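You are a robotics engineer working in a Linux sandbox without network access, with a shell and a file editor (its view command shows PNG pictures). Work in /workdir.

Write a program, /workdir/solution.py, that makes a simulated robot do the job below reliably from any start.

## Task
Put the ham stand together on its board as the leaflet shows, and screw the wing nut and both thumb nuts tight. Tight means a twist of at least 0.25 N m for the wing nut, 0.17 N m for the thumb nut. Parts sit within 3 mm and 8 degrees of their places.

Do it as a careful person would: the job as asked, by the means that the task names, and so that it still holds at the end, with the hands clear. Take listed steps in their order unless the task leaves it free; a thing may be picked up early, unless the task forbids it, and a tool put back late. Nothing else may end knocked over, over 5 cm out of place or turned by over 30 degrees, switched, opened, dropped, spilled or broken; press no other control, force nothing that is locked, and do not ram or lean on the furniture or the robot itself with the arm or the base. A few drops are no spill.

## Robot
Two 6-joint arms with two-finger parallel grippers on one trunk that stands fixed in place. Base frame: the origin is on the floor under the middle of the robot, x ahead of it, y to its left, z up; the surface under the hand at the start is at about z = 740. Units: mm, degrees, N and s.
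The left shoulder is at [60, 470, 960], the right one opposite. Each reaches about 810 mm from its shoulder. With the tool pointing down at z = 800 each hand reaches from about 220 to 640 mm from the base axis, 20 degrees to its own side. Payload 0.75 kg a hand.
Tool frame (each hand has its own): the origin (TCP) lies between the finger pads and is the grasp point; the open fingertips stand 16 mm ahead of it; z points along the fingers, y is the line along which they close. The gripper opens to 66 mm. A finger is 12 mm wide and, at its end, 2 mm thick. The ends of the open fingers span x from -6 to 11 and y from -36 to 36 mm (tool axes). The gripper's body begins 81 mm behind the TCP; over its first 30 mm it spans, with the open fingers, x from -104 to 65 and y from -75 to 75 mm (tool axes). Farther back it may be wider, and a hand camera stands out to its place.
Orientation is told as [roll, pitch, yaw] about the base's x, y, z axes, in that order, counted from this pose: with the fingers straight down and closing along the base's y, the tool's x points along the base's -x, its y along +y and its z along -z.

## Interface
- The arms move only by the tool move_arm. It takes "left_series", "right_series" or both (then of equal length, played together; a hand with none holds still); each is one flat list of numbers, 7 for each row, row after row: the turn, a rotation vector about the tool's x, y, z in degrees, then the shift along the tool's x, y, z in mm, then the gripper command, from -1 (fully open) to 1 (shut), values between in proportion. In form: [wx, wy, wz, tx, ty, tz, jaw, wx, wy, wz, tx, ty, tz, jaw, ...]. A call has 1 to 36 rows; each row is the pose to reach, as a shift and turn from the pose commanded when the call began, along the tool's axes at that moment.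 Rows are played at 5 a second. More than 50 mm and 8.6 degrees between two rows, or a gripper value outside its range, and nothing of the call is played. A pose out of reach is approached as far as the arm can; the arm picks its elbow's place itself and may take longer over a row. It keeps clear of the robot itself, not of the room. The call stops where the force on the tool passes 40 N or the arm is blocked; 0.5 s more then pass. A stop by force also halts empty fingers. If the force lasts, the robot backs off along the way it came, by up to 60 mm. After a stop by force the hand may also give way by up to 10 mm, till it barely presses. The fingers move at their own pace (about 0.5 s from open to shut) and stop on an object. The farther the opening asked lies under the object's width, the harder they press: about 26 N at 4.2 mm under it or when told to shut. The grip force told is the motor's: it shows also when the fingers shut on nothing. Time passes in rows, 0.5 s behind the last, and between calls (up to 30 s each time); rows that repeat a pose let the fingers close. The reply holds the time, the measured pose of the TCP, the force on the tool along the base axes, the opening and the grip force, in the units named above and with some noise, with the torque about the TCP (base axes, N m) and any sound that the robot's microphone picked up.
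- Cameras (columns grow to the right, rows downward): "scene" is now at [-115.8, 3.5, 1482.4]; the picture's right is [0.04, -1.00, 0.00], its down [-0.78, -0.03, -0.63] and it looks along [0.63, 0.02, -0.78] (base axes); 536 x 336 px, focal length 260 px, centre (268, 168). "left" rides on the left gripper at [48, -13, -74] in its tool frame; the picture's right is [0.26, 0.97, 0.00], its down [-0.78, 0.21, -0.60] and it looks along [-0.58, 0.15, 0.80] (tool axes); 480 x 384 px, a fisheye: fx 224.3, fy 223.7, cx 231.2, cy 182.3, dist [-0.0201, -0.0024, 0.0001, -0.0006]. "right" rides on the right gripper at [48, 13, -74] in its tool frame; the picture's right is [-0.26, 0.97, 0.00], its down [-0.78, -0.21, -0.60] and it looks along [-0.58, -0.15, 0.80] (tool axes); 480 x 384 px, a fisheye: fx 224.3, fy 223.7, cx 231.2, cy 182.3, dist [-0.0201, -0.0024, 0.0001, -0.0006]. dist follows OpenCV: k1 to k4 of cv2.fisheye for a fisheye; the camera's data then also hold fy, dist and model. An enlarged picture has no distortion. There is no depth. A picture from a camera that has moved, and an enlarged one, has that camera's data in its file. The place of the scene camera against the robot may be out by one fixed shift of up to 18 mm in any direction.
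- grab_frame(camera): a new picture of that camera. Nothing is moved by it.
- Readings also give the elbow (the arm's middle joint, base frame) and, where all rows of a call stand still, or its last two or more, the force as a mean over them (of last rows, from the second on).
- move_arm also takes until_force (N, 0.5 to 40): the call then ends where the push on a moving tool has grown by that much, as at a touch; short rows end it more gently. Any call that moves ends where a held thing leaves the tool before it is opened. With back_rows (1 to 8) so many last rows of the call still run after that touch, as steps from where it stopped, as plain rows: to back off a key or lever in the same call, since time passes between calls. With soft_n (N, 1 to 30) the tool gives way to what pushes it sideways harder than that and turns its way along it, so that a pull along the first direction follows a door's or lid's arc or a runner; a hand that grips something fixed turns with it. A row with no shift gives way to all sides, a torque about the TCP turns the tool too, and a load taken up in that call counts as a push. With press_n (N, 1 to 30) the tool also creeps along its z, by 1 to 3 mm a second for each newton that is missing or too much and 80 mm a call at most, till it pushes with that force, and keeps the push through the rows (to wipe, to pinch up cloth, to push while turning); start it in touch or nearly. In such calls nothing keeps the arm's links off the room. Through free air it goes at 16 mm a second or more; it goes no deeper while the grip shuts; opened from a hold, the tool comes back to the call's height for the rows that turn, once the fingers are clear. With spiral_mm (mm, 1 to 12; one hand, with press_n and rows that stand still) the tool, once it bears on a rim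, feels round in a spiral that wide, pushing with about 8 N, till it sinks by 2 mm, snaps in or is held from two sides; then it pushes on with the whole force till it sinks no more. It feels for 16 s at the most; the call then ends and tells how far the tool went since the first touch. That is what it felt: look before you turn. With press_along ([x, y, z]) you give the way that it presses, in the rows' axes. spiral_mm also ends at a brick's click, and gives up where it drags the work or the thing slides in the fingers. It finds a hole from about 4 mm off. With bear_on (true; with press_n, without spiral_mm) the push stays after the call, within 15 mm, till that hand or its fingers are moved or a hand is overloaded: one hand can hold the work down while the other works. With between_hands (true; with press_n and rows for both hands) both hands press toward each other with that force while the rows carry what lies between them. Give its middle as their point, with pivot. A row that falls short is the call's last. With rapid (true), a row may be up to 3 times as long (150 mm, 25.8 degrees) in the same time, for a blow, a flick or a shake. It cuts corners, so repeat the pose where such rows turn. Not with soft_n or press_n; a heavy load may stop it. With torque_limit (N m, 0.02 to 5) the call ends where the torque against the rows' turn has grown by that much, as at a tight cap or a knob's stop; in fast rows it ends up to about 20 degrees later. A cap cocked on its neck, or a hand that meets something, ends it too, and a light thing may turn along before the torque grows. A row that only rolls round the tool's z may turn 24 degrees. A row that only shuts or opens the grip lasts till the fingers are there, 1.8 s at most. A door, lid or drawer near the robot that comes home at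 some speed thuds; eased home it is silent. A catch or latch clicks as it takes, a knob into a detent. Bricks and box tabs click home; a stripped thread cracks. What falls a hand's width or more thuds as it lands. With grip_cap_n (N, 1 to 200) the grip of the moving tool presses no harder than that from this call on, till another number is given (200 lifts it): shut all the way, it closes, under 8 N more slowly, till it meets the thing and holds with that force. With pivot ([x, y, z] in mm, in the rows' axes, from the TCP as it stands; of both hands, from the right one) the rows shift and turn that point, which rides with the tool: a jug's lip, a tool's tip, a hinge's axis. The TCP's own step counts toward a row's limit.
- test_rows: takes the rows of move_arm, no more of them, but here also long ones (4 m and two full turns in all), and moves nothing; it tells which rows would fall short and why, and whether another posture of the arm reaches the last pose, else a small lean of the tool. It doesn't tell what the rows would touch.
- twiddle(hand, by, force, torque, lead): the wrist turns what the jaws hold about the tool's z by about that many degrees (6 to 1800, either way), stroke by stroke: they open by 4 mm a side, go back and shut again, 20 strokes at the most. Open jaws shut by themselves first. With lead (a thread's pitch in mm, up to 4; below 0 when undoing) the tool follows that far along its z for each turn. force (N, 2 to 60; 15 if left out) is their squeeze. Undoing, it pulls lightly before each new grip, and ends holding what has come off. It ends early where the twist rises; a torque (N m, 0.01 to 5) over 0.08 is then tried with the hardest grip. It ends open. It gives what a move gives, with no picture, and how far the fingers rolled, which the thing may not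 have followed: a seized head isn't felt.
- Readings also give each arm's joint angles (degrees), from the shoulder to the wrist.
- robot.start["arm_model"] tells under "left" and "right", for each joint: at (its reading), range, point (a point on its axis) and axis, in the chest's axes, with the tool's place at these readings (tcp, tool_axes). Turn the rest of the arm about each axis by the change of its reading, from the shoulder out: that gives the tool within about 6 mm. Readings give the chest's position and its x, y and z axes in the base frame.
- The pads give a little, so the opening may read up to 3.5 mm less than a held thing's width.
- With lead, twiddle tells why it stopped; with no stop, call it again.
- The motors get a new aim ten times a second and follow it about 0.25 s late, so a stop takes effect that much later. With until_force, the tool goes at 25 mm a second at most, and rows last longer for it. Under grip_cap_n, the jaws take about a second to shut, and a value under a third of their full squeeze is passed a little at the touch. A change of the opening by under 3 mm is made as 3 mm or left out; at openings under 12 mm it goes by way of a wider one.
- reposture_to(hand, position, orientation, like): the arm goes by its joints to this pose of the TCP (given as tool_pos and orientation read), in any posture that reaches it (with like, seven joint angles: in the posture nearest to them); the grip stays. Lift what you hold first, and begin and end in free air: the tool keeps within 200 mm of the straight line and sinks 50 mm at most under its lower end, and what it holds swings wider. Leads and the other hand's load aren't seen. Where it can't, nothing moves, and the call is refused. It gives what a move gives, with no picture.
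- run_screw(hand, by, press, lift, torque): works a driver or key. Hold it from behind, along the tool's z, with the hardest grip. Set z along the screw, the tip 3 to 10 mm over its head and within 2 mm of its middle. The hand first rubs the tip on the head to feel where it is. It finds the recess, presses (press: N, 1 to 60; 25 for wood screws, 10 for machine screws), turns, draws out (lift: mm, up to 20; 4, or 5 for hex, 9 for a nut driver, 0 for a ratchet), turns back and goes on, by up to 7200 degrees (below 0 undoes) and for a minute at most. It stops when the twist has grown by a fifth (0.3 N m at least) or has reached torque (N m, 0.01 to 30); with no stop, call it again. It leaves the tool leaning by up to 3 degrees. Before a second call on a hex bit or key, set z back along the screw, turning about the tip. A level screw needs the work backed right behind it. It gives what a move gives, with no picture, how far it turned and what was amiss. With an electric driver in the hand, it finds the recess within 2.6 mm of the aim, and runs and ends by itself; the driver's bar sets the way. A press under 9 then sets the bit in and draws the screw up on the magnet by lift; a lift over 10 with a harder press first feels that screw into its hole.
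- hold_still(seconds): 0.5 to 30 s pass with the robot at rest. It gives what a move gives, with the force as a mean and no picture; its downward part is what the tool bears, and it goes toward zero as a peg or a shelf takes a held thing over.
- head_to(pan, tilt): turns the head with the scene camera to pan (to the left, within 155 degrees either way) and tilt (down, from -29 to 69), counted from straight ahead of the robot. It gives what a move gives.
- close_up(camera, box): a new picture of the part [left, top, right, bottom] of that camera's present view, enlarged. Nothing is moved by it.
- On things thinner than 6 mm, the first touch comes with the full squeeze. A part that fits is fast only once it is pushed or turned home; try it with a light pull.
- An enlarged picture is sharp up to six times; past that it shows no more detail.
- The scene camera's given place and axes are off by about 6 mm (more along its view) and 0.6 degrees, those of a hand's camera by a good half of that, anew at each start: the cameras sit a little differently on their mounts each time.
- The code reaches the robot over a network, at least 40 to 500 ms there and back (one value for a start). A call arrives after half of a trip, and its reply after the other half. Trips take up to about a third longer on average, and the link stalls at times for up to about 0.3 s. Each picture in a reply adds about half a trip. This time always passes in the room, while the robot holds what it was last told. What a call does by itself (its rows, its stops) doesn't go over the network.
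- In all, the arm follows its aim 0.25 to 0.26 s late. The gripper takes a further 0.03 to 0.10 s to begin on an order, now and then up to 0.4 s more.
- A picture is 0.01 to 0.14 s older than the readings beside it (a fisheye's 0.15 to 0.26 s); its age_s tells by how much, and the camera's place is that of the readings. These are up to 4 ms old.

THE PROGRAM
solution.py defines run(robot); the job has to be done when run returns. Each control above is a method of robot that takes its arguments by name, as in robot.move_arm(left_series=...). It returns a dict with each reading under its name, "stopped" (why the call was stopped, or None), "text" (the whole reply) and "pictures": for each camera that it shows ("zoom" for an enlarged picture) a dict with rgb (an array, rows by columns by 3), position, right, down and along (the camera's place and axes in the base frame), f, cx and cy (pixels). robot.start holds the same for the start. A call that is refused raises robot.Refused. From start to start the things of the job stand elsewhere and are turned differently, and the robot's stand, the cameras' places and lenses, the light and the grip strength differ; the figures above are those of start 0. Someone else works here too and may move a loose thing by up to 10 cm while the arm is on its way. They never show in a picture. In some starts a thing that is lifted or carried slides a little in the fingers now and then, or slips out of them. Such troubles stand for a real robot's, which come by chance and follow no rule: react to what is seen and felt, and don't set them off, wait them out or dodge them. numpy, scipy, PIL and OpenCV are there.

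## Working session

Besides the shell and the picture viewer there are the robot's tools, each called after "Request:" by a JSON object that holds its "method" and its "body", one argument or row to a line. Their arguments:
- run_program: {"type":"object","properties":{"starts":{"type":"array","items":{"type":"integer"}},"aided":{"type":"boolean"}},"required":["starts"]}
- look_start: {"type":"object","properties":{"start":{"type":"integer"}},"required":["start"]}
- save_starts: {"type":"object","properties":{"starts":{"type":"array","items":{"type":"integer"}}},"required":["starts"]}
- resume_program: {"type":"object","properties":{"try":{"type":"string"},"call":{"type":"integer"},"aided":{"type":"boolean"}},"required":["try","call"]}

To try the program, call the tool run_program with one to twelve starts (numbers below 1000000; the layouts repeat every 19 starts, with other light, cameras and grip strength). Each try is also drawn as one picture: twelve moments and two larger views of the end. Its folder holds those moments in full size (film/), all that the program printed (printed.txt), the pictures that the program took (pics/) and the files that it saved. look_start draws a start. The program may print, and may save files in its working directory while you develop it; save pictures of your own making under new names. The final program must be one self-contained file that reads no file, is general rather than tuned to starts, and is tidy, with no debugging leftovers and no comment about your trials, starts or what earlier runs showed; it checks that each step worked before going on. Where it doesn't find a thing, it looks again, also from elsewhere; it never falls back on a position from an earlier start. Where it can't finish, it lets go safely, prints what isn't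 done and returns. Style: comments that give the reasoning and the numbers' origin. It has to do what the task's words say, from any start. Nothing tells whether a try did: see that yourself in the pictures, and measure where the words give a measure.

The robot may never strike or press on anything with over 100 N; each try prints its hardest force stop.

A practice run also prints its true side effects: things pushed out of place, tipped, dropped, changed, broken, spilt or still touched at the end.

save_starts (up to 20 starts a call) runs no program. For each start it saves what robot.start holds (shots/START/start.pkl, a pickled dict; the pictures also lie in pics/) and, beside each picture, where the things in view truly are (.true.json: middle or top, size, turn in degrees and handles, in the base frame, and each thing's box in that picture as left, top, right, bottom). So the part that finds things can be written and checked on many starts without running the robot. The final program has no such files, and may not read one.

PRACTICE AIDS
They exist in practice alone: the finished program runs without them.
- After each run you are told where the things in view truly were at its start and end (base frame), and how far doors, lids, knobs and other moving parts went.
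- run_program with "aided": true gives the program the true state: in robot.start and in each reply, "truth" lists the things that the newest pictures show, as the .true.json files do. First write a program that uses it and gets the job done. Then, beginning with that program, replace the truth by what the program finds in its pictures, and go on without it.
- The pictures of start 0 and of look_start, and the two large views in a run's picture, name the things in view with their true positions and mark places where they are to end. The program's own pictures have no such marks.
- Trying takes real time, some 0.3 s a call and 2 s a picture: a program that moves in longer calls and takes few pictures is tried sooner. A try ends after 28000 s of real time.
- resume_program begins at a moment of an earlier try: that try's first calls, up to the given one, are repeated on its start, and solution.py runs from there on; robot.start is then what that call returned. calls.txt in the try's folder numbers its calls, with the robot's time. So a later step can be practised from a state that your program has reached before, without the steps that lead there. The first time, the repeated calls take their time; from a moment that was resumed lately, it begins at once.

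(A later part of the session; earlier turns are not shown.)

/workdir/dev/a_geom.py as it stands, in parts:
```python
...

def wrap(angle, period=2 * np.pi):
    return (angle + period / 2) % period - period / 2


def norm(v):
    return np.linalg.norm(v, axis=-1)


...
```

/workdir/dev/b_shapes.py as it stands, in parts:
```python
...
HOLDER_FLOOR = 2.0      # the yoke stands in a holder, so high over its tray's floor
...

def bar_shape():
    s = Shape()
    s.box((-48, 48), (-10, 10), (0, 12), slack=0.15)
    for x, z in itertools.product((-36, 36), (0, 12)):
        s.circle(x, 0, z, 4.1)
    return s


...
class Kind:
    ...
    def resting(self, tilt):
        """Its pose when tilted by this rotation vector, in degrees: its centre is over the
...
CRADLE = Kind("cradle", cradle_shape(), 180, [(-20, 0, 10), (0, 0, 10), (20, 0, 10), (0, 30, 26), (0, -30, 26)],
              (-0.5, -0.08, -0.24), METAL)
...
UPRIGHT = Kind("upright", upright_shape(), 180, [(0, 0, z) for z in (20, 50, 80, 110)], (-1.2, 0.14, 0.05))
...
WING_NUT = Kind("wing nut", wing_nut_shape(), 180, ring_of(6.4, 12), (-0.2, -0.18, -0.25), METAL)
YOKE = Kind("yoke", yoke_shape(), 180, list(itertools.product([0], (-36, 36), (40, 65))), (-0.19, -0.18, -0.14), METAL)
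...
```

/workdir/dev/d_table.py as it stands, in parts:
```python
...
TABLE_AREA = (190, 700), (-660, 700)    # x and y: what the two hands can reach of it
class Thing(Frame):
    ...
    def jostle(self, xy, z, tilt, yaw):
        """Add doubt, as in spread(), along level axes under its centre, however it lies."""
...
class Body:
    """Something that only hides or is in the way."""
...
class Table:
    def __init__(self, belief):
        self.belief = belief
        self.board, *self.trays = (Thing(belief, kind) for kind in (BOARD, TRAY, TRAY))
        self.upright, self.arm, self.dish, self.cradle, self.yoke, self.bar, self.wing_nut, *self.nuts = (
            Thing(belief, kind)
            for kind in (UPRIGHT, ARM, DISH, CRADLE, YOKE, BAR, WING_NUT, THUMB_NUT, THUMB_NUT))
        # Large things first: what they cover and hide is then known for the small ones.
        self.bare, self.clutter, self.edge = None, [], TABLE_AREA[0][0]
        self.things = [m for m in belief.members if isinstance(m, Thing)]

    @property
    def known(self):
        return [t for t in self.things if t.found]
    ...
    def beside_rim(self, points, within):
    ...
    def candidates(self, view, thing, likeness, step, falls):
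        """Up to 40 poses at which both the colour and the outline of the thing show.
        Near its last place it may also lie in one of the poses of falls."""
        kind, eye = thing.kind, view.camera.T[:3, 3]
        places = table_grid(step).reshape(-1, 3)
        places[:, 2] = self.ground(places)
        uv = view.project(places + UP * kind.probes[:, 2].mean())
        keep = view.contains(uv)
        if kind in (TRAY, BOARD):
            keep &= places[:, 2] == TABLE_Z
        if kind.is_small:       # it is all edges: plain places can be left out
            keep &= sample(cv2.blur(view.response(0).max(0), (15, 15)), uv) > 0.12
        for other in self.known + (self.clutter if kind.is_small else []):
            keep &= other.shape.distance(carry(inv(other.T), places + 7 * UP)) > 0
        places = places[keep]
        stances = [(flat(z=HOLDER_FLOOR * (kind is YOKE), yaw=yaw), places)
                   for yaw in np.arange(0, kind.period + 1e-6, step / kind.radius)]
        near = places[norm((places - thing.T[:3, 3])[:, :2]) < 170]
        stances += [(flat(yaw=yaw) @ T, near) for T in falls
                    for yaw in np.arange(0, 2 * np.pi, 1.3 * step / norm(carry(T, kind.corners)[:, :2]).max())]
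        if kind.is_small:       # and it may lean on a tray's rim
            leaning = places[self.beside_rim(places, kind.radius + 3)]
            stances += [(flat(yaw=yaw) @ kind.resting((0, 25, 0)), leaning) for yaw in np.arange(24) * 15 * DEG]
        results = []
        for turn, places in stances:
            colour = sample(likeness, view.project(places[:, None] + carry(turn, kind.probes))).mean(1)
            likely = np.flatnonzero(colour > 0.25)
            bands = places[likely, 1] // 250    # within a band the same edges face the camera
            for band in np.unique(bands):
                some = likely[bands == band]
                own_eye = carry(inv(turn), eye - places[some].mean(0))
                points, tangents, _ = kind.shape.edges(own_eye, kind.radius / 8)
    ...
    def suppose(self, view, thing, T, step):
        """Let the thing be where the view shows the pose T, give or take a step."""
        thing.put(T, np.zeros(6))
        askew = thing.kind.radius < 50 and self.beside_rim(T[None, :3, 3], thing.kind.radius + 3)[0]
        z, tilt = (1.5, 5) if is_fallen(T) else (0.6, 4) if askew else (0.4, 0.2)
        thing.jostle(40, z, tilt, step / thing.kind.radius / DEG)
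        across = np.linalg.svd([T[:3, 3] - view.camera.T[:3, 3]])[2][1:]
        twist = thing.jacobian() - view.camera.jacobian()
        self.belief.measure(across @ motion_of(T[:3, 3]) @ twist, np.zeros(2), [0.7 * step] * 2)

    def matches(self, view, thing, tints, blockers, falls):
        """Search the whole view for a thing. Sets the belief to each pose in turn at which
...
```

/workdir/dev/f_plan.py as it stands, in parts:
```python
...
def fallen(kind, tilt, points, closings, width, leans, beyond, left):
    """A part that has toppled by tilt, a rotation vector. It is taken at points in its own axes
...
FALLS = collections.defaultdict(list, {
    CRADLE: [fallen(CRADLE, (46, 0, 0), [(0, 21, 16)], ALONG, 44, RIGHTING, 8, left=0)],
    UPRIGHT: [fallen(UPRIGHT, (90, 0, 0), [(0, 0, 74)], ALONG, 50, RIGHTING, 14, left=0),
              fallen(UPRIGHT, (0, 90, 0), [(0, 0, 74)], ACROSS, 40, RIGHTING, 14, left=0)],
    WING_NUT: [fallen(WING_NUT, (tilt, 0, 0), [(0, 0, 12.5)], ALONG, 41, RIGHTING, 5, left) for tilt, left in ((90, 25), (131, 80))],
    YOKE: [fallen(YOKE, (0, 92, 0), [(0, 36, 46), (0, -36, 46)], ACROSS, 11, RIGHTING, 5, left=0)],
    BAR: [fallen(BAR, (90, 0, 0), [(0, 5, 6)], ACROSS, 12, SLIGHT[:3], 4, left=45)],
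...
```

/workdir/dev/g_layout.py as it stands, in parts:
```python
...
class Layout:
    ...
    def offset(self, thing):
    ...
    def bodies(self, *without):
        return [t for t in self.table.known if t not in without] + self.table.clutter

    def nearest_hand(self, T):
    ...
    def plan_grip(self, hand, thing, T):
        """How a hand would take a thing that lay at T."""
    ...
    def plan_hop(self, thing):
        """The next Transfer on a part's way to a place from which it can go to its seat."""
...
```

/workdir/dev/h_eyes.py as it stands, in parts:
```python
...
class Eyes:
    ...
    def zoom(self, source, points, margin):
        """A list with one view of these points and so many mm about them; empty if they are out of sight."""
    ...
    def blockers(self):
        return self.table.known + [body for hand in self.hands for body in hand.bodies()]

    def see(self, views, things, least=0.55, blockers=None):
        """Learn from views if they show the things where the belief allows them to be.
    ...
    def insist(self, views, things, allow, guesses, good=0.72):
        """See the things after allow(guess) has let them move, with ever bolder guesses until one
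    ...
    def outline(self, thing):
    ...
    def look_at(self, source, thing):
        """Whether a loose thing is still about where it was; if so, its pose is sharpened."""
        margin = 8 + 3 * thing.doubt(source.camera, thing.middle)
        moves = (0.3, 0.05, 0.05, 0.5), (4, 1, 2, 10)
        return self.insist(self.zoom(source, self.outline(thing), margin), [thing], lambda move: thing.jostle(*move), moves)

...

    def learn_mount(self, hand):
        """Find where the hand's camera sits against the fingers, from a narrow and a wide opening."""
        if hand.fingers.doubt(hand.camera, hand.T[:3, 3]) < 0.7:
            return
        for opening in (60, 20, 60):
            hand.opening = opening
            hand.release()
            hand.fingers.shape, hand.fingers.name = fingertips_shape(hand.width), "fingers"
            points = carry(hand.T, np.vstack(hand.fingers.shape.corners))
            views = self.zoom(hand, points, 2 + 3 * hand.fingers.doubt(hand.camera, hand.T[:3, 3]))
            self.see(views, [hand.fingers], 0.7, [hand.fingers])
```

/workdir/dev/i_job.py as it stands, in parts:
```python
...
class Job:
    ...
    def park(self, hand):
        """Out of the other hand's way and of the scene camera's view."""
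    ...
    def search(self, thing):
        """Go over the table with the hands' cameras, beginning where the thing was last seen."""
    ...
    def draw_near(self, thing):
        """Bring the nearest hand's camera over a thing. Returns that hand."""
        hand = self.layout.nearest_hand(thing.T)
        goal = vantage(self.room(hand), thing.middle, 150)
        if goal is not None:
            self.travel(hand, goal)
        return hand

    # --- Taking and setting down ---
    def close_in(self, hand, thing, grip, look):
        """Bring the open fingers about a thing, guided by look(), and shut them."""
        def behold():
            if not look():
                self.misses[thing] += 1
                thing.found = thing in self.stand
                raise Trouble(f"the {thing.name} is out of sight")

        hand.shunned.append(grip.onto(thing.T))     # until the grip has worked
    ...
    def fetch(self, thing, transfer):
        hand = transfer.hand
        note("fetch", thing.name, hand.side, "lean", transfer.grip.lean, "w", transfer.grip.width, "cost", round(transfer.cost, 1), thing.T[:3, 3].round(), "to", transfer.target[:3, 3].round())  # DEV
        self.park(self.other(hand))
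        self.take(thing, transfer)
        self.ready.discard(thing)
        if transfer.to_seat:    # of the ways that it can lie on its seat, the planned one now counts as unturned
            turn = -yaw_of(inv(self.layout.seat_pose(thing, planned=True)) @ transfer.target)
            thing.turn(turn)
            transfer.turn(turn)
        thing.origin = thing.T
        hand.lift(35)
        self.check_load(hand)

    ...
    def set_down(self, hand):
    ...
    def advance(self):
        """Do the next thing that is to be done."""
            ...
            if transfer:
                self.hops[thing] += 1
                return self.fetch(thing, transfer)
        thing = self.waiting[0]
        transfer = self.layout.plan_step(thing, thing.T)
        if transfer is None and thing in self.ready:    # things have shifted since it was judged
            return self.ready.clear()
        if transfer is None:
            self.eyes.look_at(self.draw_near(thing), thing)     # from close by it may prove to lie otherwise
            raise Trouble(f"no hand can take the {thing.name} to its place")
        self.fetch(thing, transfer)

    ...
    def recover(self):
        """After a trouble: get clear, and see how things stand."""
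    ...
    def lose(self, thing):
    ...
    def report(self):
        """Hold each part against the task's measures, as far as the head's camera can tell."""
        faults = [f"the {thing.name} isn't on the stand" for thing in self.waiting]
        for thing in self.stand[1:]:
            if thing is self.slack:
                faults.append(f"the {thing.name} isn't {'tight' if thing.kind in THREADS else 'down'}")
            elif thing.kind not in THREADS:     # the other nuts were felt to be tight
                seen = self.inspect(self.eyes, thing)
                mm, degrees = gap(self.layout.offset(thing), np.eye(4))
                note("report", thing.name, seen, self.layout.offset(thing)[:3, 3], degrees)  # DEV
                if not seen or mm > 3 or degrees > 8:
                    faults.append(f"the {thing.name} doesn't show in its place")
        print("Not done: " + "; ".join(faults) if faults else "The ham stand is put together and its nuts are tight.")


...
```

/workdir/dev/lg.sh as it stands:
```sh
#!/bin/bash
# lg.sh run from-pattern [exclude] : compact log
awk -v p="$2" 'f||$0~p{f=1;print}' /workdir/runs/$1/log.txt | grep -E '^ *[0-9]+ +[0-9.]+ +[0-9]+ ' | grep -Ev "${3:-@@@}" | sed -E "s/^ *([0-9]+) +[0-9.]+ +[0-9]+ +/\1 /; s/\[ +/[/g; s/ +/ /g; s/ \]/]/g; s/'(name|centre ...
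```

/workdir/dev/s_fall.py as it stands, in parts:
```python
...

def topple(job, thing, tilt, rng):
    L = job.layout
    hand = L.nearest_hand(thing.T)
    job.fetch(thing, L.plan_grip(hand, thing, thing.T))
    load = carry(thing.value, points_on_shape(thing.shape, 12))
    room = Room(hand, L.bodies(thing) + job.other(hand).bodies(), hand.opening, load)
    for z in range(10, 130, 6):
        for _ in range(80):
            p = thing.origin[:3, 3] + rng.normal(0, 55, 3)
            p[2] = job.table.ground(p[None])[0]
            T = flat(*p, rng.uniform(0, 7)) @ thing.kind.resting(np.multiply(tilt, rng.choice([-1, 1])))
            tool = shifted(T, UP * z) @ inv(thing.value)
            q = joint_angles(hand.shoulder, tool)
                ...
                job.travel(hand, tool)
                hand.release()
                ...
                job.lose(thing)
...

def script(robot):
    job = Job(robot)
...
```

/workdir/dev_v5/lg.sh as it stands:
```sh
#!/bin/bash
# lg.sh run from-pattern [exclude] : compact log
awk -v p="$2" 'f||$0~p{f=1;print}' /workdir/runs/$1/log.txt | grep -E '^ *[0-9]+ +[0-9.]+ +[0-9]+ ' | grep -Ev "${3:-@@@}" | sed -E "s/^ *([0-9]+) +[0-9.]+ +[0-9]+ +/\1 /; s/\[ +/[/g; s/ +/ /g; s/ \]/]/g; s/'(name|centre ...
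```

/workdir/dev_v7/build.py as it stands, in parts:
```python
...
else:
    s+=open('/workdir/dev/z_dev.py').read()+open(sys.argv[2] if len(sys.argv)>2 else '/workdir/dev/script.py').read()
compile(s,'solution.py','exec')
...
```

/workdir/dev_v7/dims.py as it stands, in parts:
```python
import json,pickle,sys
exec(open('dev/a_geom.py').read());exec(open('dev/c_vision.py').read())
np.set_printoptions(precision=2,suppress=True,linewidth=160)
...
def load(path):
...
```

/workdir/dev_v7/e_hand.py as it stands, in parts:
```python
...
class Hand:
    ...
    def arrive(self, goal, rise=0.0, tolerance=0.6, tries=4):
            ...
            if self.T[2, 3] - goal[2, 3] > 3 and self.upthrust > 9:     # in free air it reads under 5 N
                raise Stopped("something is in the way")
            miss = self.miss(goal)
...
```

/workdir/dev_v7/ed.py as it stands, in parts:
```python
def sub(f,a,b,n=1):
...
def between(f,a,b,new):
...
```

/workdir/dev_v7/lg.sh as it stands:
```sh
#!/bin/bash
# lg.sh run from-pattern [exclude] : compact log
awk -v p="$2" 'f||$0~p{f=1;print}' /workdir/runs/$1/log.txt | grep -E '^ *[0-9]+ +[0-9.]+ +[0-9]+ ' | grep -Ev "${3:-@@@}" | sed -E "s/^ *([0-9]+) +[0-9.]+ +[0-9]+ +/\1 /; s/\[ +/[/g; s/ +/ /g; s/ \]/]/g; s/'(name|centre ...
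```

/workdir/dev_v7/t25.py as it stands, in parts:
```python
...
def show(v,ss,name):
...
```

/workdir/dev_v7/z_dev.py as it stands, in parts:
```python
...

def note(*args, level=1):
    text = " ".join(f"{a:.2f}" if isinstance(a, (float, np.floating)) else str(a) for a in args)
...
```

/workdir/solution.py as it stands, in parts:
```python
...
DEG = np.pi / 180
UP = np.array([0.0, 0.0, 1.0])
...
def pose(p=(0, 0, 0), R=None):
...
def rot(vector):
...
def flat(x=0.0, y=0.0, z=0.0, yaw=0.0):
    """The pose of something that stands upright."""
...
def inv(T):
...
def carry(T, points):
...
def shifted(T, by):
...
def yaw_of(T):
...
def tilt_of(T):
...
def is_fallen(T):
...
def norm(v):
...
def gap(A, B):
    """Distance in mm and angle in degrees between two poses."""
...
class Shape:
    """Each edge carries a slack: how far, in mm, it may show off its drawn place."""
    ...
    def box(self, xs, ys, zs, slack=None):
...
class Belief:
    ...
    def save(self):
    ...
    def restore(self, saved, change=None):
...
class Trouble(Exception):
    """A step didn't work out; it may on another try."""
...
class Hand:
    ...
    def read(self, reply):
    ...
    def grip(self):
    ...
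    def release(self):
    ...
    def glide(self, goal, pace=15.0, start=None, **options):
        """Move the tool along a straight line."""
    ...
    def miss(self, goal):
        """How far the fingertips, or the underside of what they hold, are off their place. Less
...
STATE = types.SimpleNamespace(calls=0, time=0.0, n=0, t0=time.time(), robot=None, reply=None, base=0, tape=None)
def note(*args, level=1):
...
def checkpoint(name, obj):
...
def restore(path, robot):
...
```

View /tmp/m.jpg

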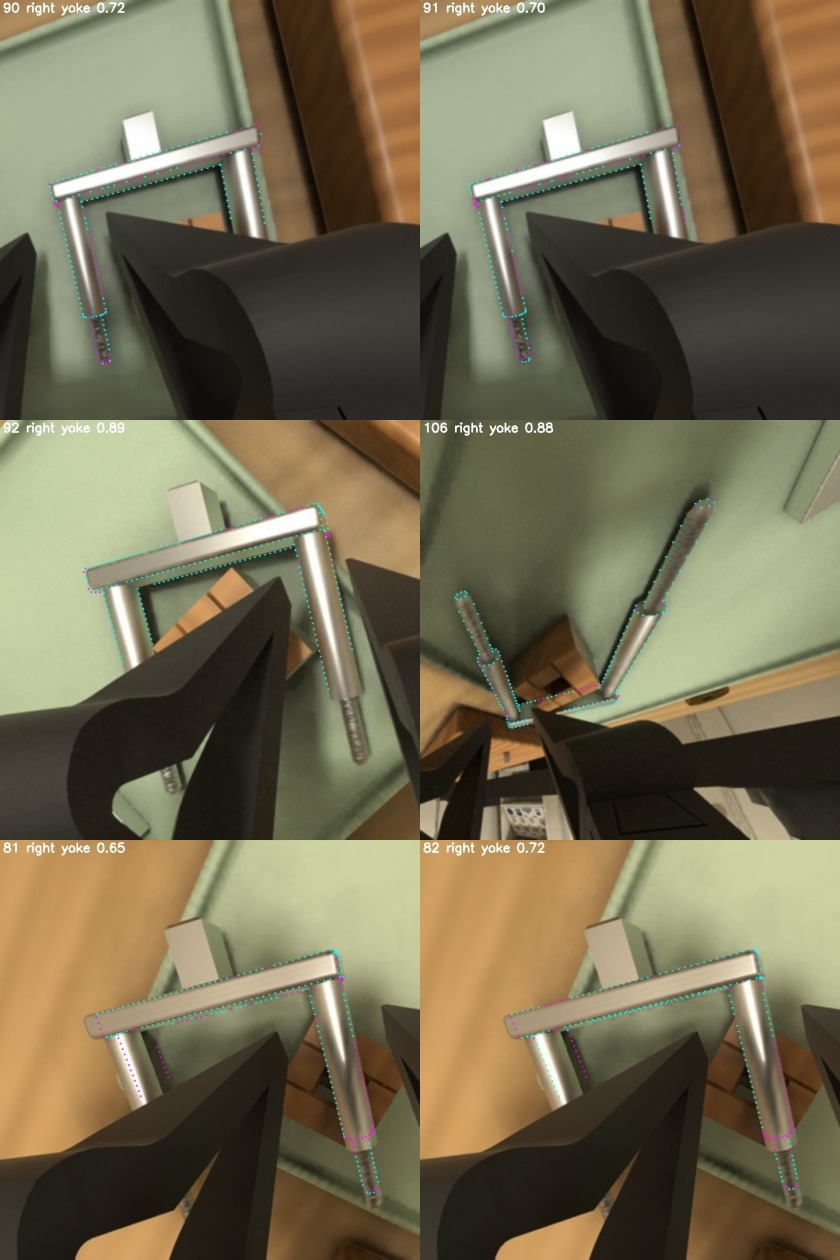

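```bash
cd /workdir; for s in 0 1 3 4 5 6 8 9; do echo == $s; W=400 dev/lg.sh 035_start$s '^ ' | grep RESULT | sed -E 's/\. / /g; s/\.\]/]/g; s/something is in the way/way/g' | cut -c1-260; done; echo; W=100 dev/lg.sh 035_start3 'RESULT upright' 'in hand|TRUTH|checkpoint|travel|arrive|board:|tray:|arm:|dish:|cradle:|bar:|thumb nut:|upright:|yoke:' | head -40
```

```text
== 0
153 RESULT clamp bar z 82 true ([346, -569, 746], -21, 0) | seen [338 -570 746] 0 END ([346, -569, 746], -21, 0)
253 RESULT upright z 46 true ([486, 544, 765], 46, 95) | seen [493 544 763] 94 | righted 12 END ([393, 526, 816], -177, 0)
342 RESULT thumb nut z 52 true ([399, -495, 758], -121, 90) | seen [392 -498 758] 89 | righted 0 END ([437, -554, 746], -110, 180)
381 RESULT cradle z 16 true ([453, -439, 765], -164, 0) | seen [446 -442 766] 0 END ([453, -439, 765], -164, 0)
== 1
300 RESULT yoke z 52 true ([499, -294, 752], 173, 84) | seen [505 -294 747] 87 | T:stopped in row 5 (right hand): the held | true ([476, -321, 765], 161, 68) | seen [485 -322 747] 85 | T:the yoke is out of sight | true ([476, -321, 765], 161, 68) | seen [484 -
453 RESULT upright z 112 true ([606, 440, 815], 90, 38) | seen [652 463 760] 88 | T:no plan | true ([606, 440, 815], 90, 38) | search | seen [613 410 765] 85 | T:the upright is out of sight | true ([708, 374, 760], 90, 90) | seen [707 380 759] 90 | T:no plan |
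600 RESULT wing nut z 76 true ([508, 443, 748], 57, 90) | seen [446 404 754] 129 | T:no plan | true ([508, 443, 748], 57, 90) | seen [446 404 754] 129 | T:no plan | true ([508, 443, 748], 57, 90) | seen [445 404 754] 129 | T:no plan | true ([508, 443, 748], 57
638 RESULT thumb nut z 64 true ([358, -381, 752], -164, 180) | seen [360 -381 752] 1 END ([358, -381, 752], -164, 180)
830 RESULT cradle z 16 true ([394, -221, 788], -149, 50) | seen [407 -226 770] 50 | T:the cradle is out of sight | true ([394, -221, 788], -149, 50) | seen [407 -226 770] 50 | T:the cradle is out of sight | true ([394, -221, 788], -149, 50) | search | T:the cr
== 3
157 RESULT clamp bar z 58 true ([410, -423, 761], -25, 5) | seen [416 -429 752] 6 END ([410, -423, 761], -25, 5)
237 RESULT yoke z 10 true ([465, -294, 765], -18, 109) | search | seen [398 604 793] 0 END ([465, -294, 765], -18, 109)
292 RESULT upright z 16 true ([493, 412, 775], 29, 93) | seen [503 426 771] 87 | righted 12 END ([479, 422, 822], -87, 180)
437 RESULT wing nut z 94 true ([467, 454, 756], 165, 0) | seen [473 467 754] 130 | T:no plan | true ([467, 454, 756], 165, 0) | seen [473 467 754] 130 | T:no plan | true ([467, 454, 756], 165, 0) | seen [473 467 754] 129 | T:no plan | true ([467, 454, 756], 16
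708 RESULT cradle z 16 true ([554, -402, 768], 116, 8) | search | T:the cradle is nowhere to be seen | true ([554, -402, 768], 116, 8) | search | T:the cradle is nowhere to be seen | true ([554, -402, 768], 116, 8) | search | T:the cradle is nowhere to be seen
== 4
135 RESULT clamp bar z 70 true ([382, -334, 752], -108, 0) | seen [379 -333 752] 1 END ([382, -334, 752], -108, 0)
307 RESULT yoke z 10 true ([457, -181, 766], -139, 90) | seen [463 -184 755] 90 | T:way | true ([456, -181, 766], -139, 90) | seen [458 -183 759] 93 | T:the yoke isn't where it was put | true ([474, -201, 757], 4, 86) | seen [472 -201 746] 97 | T:no plan | tru
369 RESULT upright z 118 true ([418, 612, 768], -141, 96) | seen [422 618 763] 94 | righted 24 END ([460, 526, 822], -179, 0)
460 RESULT wing nut z 46 true ([452, 454, 754], 36, 129) | seen [452 455 754] 127 | T:the wing nut isn't where it was put | true ([448, 626, 748], 2, 90) | seen [440 337 750] 4 END ([448, 626, 748], 2, 90)
535 RESULT cradle z 10 true ([582, -262, 759], 15, 0) | seen [580 -263 760] 0 END ([582, -262, 759], 15, 0)
== 5
152 RESULT clamp bar z 58 true None | seen [309 -338 746] 0 END
218 RESULT yoke z 10 true None | seen [466 -295 752] 93 | righted 24 END
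273 RESULT upright z 16 true None | seen [528 521 771] 87 | righted 12 END
353 RESULT thumb nut z 52 true None | seen [622 -431 746] 0 END
== 6
141 RESULT clamp bar z 64 true None | seen [576 -255 746] 0 END
300 RESULT yoke z 10 true None | seen [366 -211 753] 93 | T:way | true None | seen [367 -212 753] 93 | T:way | true None | seen [367 -212 753] 93 | T:way | true None | seen [367 -212 753] 93 | T:way END
466 RESULT wing nut z 28 true None | seen [470 459 748] 88 | T:no plan | true None | seen [470 458 749] 87 | T:no plan | true None | seen [470 458 749] 87 | T:no plan | true None | seen [470 458 749] 87 | T:no plan END
503 RESULT thumb nut z 70 true None | seen [313 -460 746] 0 END
613 RESULT cradle z 16 true None | search | T:the cradle is nowhere to be seen | true None | search | seen [584 -77 760] 0 END
== 8
161 RESULT clamp bar z 64 true ([495, -463, 755], 36, 166) | seen [498 -473 746] 13 END ([495, -463, 755], 36, 166)
318 RESULT yoke z 10 true ([435, -256, 756], 93, 93) | seen [435 -260 753] 93 | T:way | true ([435, -256, 756], 93, 93) | seen [434 -260 754] 93 | T:way | true ([436, -255, 756], 93, 93) | seen [435 -258 755] 93 | T:way | true ([437, -253, 756], 93, 93) | seen
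481 RESULT upright z 34 true ([498, 425, 771], 41, 93) | seen [505 410 770] 88 | T:the grip on the upright failed | true ([490, 422, 770], 42, 93) | seen [502 413 770] 88 | T:stopped in row 17 (left hand): the force | true ([486, 419, 770], 42, 93) | seen [499
625 RESULT wing nut z 88 true ([-98, 697, 8], -19, 90) | seen [483 273 748] 118 | T:no plan | true ([-98, 697, 8], -19, 90) | seen [483 273 748] 118 | T:no plan | true ([-98, 697, 8], -19, 90) | seen [483 273 748] 118 | T:no plan | true ([-98, 697, 8], -19, 90
699 RESULT cradle z 16 true ([437, -397, 768], -95, 4) | seen [436 -403 766] 0 END ([437, -397, 768], -95, 4)
== 9
244 RESULT clamp bar z 70 true None | seen [255 -406 750] 96 | T:no plan | true None | seen [255 -408 748] 97 | T:no plan | true None | seen [255 -407 748] 97 | T:no plan | true None | seen [255 -408 747] 97 | T:no plan END
357 RESULT yoke z 10 true None | seen [506 -258 753] 91 | T:the hand doesn't get to the yoke | true None | seen [513 -277 756] 91 | righted 34 END
416 RESULT upright z 22 true None | seen [502 463 772] 95 | righted 24 END
459 RESULT wing nut z 94 true None | seen [510 241 750] 0 END
499 RESULT thumb nut z 52 true None | seen [397 -464 752] 0 END
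538 RESULT cradle z 16 true None | seen [555 -486 766] 0 END

292 RESULT upright z 16 true ([493, 412, 775], 29, 93) | seen [503. 426. 771.] 87 | righted 12 END (
292 fetch wing nut left lean 24 w 3.20 cost 5.60 [434. 358. 746.] to [434. 358. 746.]
294 v125 left 0.95 wing nut:330:0.95 moved [0.83 1.42]
296 v126 left 0.93 wing nut:347:0.93 moved [0.11 0.27]
300 v127 left 0.93 wing nut:329:0.93 moved [0.5 0.08]
300 grasp wing nut miss [-0.62 0.34 -0.68] 0.36
301 width 2.20 of 3.20 32.90
303 v128 left 0.92 wing nut:196:0.92 moved [0.68 0.99]
329 found yoke False [400. 604. 742.]
329 find wing nut 0.80 14
330 v140 scene 0.58 wing nut:66:0.58 moved [0.13 1.75]
330 find wing nut 0.74 14
331 v141 scene 0.57 wing nut:67:0.57 moved [0.28 1.58]
331 find wing nut 0.69 14
332 v142 scene 0.52 wing nut:66:0.52 moved [0.56 2.57]
332 find wing nut 0.68 14
333 v143 scene 0.45 wing nut:59:0.45 moved [0.78 0.83]
333 find wing nut 0.77 15
334 v144 scene 0.58 wing nut:62:0.58 moved [1.41 2.15]
334 found wing nut True [475. 474. 760.]
337 v145 left 0.26 wing nut:288:0.26 moved [8.84 2.83]
337 v146 left 0.31 wing nut:258:0.31 moved [15.66 3.6]
337 TROUBLE no plan
357 v155 scene 0.58 wing nut:67:0.58 moved [0.09 0.49]
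357 v156 scene 0.60 wing nut:60:0.60 moved [4.17 13.4]
359 found yoke False [400. 604. 742.]
362 v159 left 0.24 wing nut:287:0.24 moved [9.11 3.24]
362 v160 left 0.31 wing nut:264:0.31 moved [15.79 3.93]
362 TROUBLE no plan
382 v169 scene 0.58 wing nut:67:0.58 moved [0.06 0.37]
382 v170 scene 0.63 wing nut:63:0.63 moved [1.2 2.32]
384 found yoke False [400. 604. 742.]
387 v173 left 0.17 wing nut:255:0.17 moved [4.22 2.15]
387 v174 left 0.30 wing nut:258:0.30 moved [15.87 8.81]
387 TROUBLE no plan
407 v183 scene 0.58 wing nut:67:0.58 moved [0.07 0.33]
407 v184 scene 0.63 wing nut:61:0.63 moved [1.27 1.79]
409 find yoke 0.51 40
410 found yoke True [425. 493. 754.]
413 v188 left 0.25 wing nut:235:0.25 moved [9.21 0.85]
```

```bash
cd /workdir; python3 - <<'EOF'
import json,glob
f=glob.glob('shots/0/pics/*scene*.true.json')[0]
d=json.load(open(f))
for t in (d if isinstance(d,list) else d.get('things',d)):
    print({k:v for k,v in t.items() if k not in('box',)})
EOF
cat dev/t32.py | head -50; cat dev/ed.py
```

```text
{'name': 'ham stand board', 'centre': [524.0, -22.0, 844.0], 'size': [440.0, 150.0, 208.0], 'yaw': -89.0, 'tilt': 0, 'foot_top_z': [740.0, 948.0]}
{'name': 'hip cradle', 'centre': [501.0, -389.0, 765.0], 'size': [94.0, 94.0, 39.0], 'yaw': -91.0, 'tilt': 0, 'foot_top_z': [746.0, 784.0]}
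{'name': 'drip dish', 'centre': [522.0, 312.0, 756.0], 'size': [58.0, 58.0, 20.0], 'yaw': 92.0, 'tilt': 0, 'foot_top_z': [746.0, 766.0]}
{'name': 'dark upright', 'centre': [480.0, 446.0, 822.0], 'size': [50.0, 40.0, 152.0], 'yaw': 76.0, 'tilt': 0, 'foot_top_z': [746.0, 898.0]}
{'name': 'stand arm', 'centre': [414.0, 368.0, 756.0], 'size': [180.0, 40.0, 20.0], 'yaw': -86.0, 'tilt': 0, 'foot_top_z': [746.0, 766.0]}
{'name': 'hoof yoke', 'centre': [493.0, -315.0, 800.0], 'size': [16.0, 84.0, 104.0], 'yaw': -90.0, 'tilt': 0, 'foot_top_z': [748.0, 852.0]}
{'name': 'clamp bar', 'centre': [318.0, -270.0, 746.0], 'size': [96.0, 20.0, 12.0], 'yaw': -117.0, 'tilt': 0, 'foot_top_z': [740.0, 752.0]}
{'name': 'wing nut', 'centre': [489.0, 383.0, 756.0], 'size': [41.0, 17.0, 20.0], 'yaw': 114.0, 'tilt': 0, 'foot_top_z': [746.0, 766.0]}
{'name': 'thumb nut', 'centre': [338.0, -369.0, 746.0], 'size': [25.0, 25.0, 12.0], 'yaw': 136.0, 'tilt': 0, 'foot_top_z': [740.0, 752.0]}
{'name': 'thumb nut', 'centre': [486.0, -464.0, 752.0], 'size': [25.0, 25.0, 12.0], 'yaw': -86.0, 'tilt': 0, 'foot_top_z': [746.0, 758.0]}
{'name': 'yoke tray', 'centre': [468.0, -390.0, 753.0], 'size': [240.0, 200.0, 26.0], 'yaw': -90.0, 'tilt': 0, 'foot_top_z': [740.0, 766.0]}
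{'name': 'upright tray', 'centre': [465.0, 362.0, 746.0], 'size': [240.0, 200.0, 12.0], 'yaw': -86.0, 'tilt': 0, 'foot_top_z': [740.0, 752.0]}
from t31 import *
import time
np.set_printoptions(precision=0,suppress=True,linewidth=200)
for run in sys.argv[1:]:
    old=restore(f'/workdir/runs/{run}/ck_s1.pkl',None)
    b=Belief(); tb=Table(b); P=survey(run); cam=Frame(b,camera_pose(P),spread(12,12,.6,.6)); v=View(P,cam); tints=tb.tints(v); t0=time.time(); out=[]
    for t,o in zip(tb.things,old.table.things):
        if t.kind.is_small: tb.map_ground(v,tints)
        for _ in tb.matches(v,t,tints):
            t.found=True; break
        out.append(f"{t.name[:4]}{t.found*1} {min(norm(t.T[:3,3]-q.T[:3,3]) for q in old.table.things if q.kind.name==t.kind.name):.0f}")
        if t.kind is WING_NUT: out.append(str(t.T[:3,3]))
    print(run,*out,f'{time.time()-t0:.0f}s',flush=True)
def sub(f,a,b,n=1):
    f='/workdir/dev/'+f; s=open(f).read(); assert a in s,(f,a); open(f,'w').write(s.replace(a,b) if n==0 else s.replace(a,b,n))
def between(f,a,b,new):
    f='/workdir/dev/'+f; s=open(f).read(); i=s.index(a); j=s.index(b,i) if b else len(s); open(f,'w').write(s[:i]+new+s[j:])
```

```bash
cd /workdir/dev; python3 - <<'EOF'
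from ed import *
# holder
sub('b_shapes.py','''def bar_shape():''','''def holder_shape():
    s = Shape()
    s.box((-18, 18), (-18, 18), (-HOLDER_FLOOR, 18))
    return s


def bar_shape():''')
sub('d_table.py','''        self.bare, self.clutter, self.edge = None, [], TABLE_AREA[0][0]
        self.things = [m for m in belief.members if isinstance(m, Thing)]
''','''        self.things = [m for m in belief.members if isinstance(m, Thing)]
        self.bare, self.edge = None, TABLE_AREA[0][0]
        self.clutter, self.holder = [], []      # the yoke's holder counts once the yoke has left it
''')
sub('g_layout.py','''if t not in without] + self.table.clutter''','''if t not in without] + self.table.clutter + self.table.holder''')
sub('h_eyes.py','''        return self.table.known + [body''','''        return self.table.known + self.table.holder + [body''')
sub('i_job.py','''        thing.origin = thing.T
''','''        if thing.kind is YOKE and thing.origin is None:
            self.table.holder = [Body(thing.T, holder_shape(), veil=-1.0)]
        thing.origin = thing.T
''')
# two passes
between('d_table.py','''        stances = [(flat(z=HOLDER_FLOOR''','''        results = []''','''        if falls:
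            near = places[norm((places - thing.T[:3, 3])[:, :2]) < 170]
            stances = [(flat(yaw=yaw) @ T, near) for T in falls
                       for yaw in np.arange(0, 2 * np.pi, 1.3 * step / norm(carry(T, kind.corners)[:, :2]).max())]
        else:
            stances = [(flat(z=HOLDER_FLOOR * (kind is YOKE), yaw=yaw), places)
                       for yaw in np.arange(0, kind.period + 1e-6, step / kind.radius)]
        if kind.is_small and not falls:     # it may also lean on a tray's rim
            leaning = places[self.beside_rim(places, kind.radius + 3)]
            stances += [(flat(yaw=yaw) @ kind.resting((0, 25, 0)), leaning) for yaw in np.arange(24) * 15 * DEG]
''')
sub('d_table.py','''        """Up to 40 poses at which both the colour and the outline of the thing show.
        Near its last place it may also lie in one of the poses of falls."""''','''        """Up to 40 poses at which both the colour and the outline of the thing show:
        upright anywhere, or, if falls are given, toppled in those ways near its last place."""''')
sub('d_table.py','''(1.5, 5) if is_fallen(T)''','''(thing.kind.radius / 10, 7) if is_fallen(T)''')
between('h_eyes.py','''        moves = (0.3''','''    def learn_mount''','''        moves = [(0.3, 0.05, 0.05, 0.5), (4, 1, 2, 10)] + [(5, 7, 9, 8)] * int(is_fallen(thing.T))
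        return self.insist(self.zoom(source, self.outline(thing), margin), [thing], lambda move: thing.jostle(*move), moves)

    def find(self, source, view, thing, tints):
        """Search a wide view for a thing. Of what looks like it there, a closer look picks the best.
        One that has been carried may have toppled; among so many more poses, a match counts for less."""
        thing.found, best = False, 0.0
        kept = before = self.belief.save()
        arm = [] if source is self else source.bodies()
        falls = [stance.T for stance in FALLS[thing.kind] if thing.origin is not None]
        for poses, handicap, enough in [([], 0.0, 0.85 if falls else 0.7)] + [(falls, 0.07, 0.9)] * bool(falls):
            self.belief.restore(before)
            for _ in itertools.islice(self.table.matches(view, thing, tints, arm, poses), 5):
                thing.jostle(0.7, 0.2, 0.3, 0)
                views = self.zoom(source, self.outline(thing), 12)
                merit = self.see(views, [thing], 0.55 + handicap, self.blockers() + [thing]) - handicap
                if merit > best + 0.02:
                    best, kept = merit, self.belief.save()
                if best > enough:
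                    break
            if best > enough:
                break
        self.belief.restore(kept)
        thing.found = best > 0
        return thing.found

''')
between('f_plan.py','''    CRADLE: [fallen(''','''    UPRIGHT: [fallen''','')
between('f_plan.py','''    WING_NUT: [fallen(''','''    YOKE: [fallen''','')
sub('i_job.py','''        def behold():
            if not look():
                self.misses[thing] += 1
                thing.found = thing in self.stand
                raise Trouble(f"the {thing.name} is out of sight")
''','''        def behold():
            if not look():
                self.miss(thing)
''')
sub('i_job.py','''    # --- Taking and setting down ---
''','''    def miss(self, thing):
        """A hand's camera doesn't show a thing where it was expected: it has to be found anew."""
        self.misses[thing] += 1
        thing.found = thing in self.stand
        raise Trouble(f"the {thing.name} is out of sight")

    # --- Taking and setting down ---
''')
sub('i_job.py','''            self.eyes.look_at(self.draw_near(thing), thing)     # from close by it may prove to lie otherwise
''','''            if not self.eyes.look_at(self.draw_near(thing), thing):     # from close by it may prove to lie otherwise
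                self.miss(thing)
''')
sub('i_job.py','''                mm, degrees = gap(self.layout.offset(thing), np.eye(4))
''','''                offset = self.layout.offset(thing)
                mm, degrees = gap(offset, flat(yaw=0 if thing.kind.period else yaw_of(offset)))
''')
EOF
cat > s_fall2.py <<'EOF'


def true_of(job, thing):
    ts = [t for t in job.robot.grab_frame(camera="scene").get("truth") or [] if thing.name in t["name"] and "tray" not in t["name"]]
    t = min(ts, key=lambda t: norm(thing.T[:3, 3] - t["centre"]), default=None)
    return ([round(x) for x in t["centre"]], t.get("yaw"), t.get("tilt")) if t else None


def drop(job, thing, tilt, rng, rise):
    L = job.layout
    hand = L.nearest_hand(thing.T)
    tr = L.plan_grip(hand, thing, thing.T)
    job.fetch(thing, tr)
    T = shifted(thing.T, np.r_[rng.normal(0, 9, 2), rng.uniform(*rise)]) @ pose(R=rot(np.radians(tilt)))
    hand.glide(T @ inv(thing.value), 8.0)
    hand.release()
    hand.glide(hand.T @ pose(UP * -30), 8.0)
    hand.held = None
    job.lose(thing)
    return True


def script(robot):
    job = Job(robot)
    rng = np.random.default_rng(int(abs(robot.start["left_tool_pos"][1]) * 10))
    for _ in range(12):
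        try:
            if job.oriented and not job.layout.way:
                break
            job.advance()
        except Trouble as e:
            note("TROUBLE", e); job.recover()
    t = job.table
    for thing, tilt, rise in ((t.yoke, (0, 8, 0), (0, 15)), (t.bar, (55, 0, 0), (-20, -10)), (t.bar, (45, 0, 0), (-20, -10)), (t.nuts[0], (0, 0, 0), (0, 25))):
        try:
            if not thing.found or is_fallen(thing.T): continue
            if thing is t.bar:
                z = topple(job, thing, (62, 0, 0), rng)
            else:
                z = drop(job, thing, tilt, rng, rise)
        except (Trouble, AttributeError, robot.Refused) as e:
            note("NO TOPPLE", thing.name, e, level=0); z = None
        troubled, events = True, []
        for attempt in range(5):
            try:
                if troubled:
                    job.recover()
                    checkpoint(f"f{STATE.calls}", job)
                    events.append(f"true {true_of(job, thing)}")
                troubled = False
                held = [h for h in job.hands if h.held]
                if held:
                    job.set_down(held[0])
                if not thing.found:
                    events.append("search"); job.search(thing)
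                events.append(f"seen {carry(thing.T, UP * thing.kind.height / 2).round()} {tilt_of(thing.T) / DEG:.0f}")
                if is_fallen(thing.T):
                    tr = job.layout.plan_hop(thing)
                    if tr is None:
                        if not job.eyes.look_at(job.draw_near(thing), thing):
                            job.miss(thing)
                        raise Trouble("no plan")
                    job.fetch(thing, tr)
                    job.set_down(tr.hand)
                    events.append(f"righted {tr.grip.lean}")
                    if thing is t.yoke:
                        tr = job.layout.plan_grip(tr.hand, thing, thing.T)
                        job.fetch(thing, tr); job.set_down(tr.hand); events.append("again")
                break
            except (Trouble, robot.Refused) as e:
                note("TROUBLE", e); events.append(f"T:{str(e)[:30]}"); troubled = True
        if troubled:
            job.recover()
        for h in job.hands:
            job.park(h)
        note("RESULT", thing.name, "z", z, " | ".join(events), "END", true_of(job, thing))
EOF
python3 - <<'EOF'
s=open('/workdir/dev/s_fall.py').read()
i=s.index('def topple'); j=s.index('def script')
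open('/workdir/dev/s_fall2.py','a').write('\n\n'+s[i:j].replace('range(10, 130, 6)','range(4, 50, 6)'))
EOF
python3 build.py final; cp ../solution.py /tmp/final_v8.py; wc ../solution.py; awk 'length>125' ../solution.py | wc -l
```

```text
final 2511 lines
unused {'points_on_box', 'wrap', 'run'}
  2511  15181 121873 ../solution.py
4
```

```bash
cd /workdir/dev; python3 - <<'EOF'
from ed import *
between('a_geom.py','def wrap(','def norm(','')
sub('z_dev.py','def note(','''def wrap(angle, period=2 * np.pi):
    return (angle + period / 2) % period - period / 2


def note(''')
EOF
grep -n "wrap(" [a-i]_*.py; python3 build.py dev s_fall2.py
```

```text
dev 2793 lines
```

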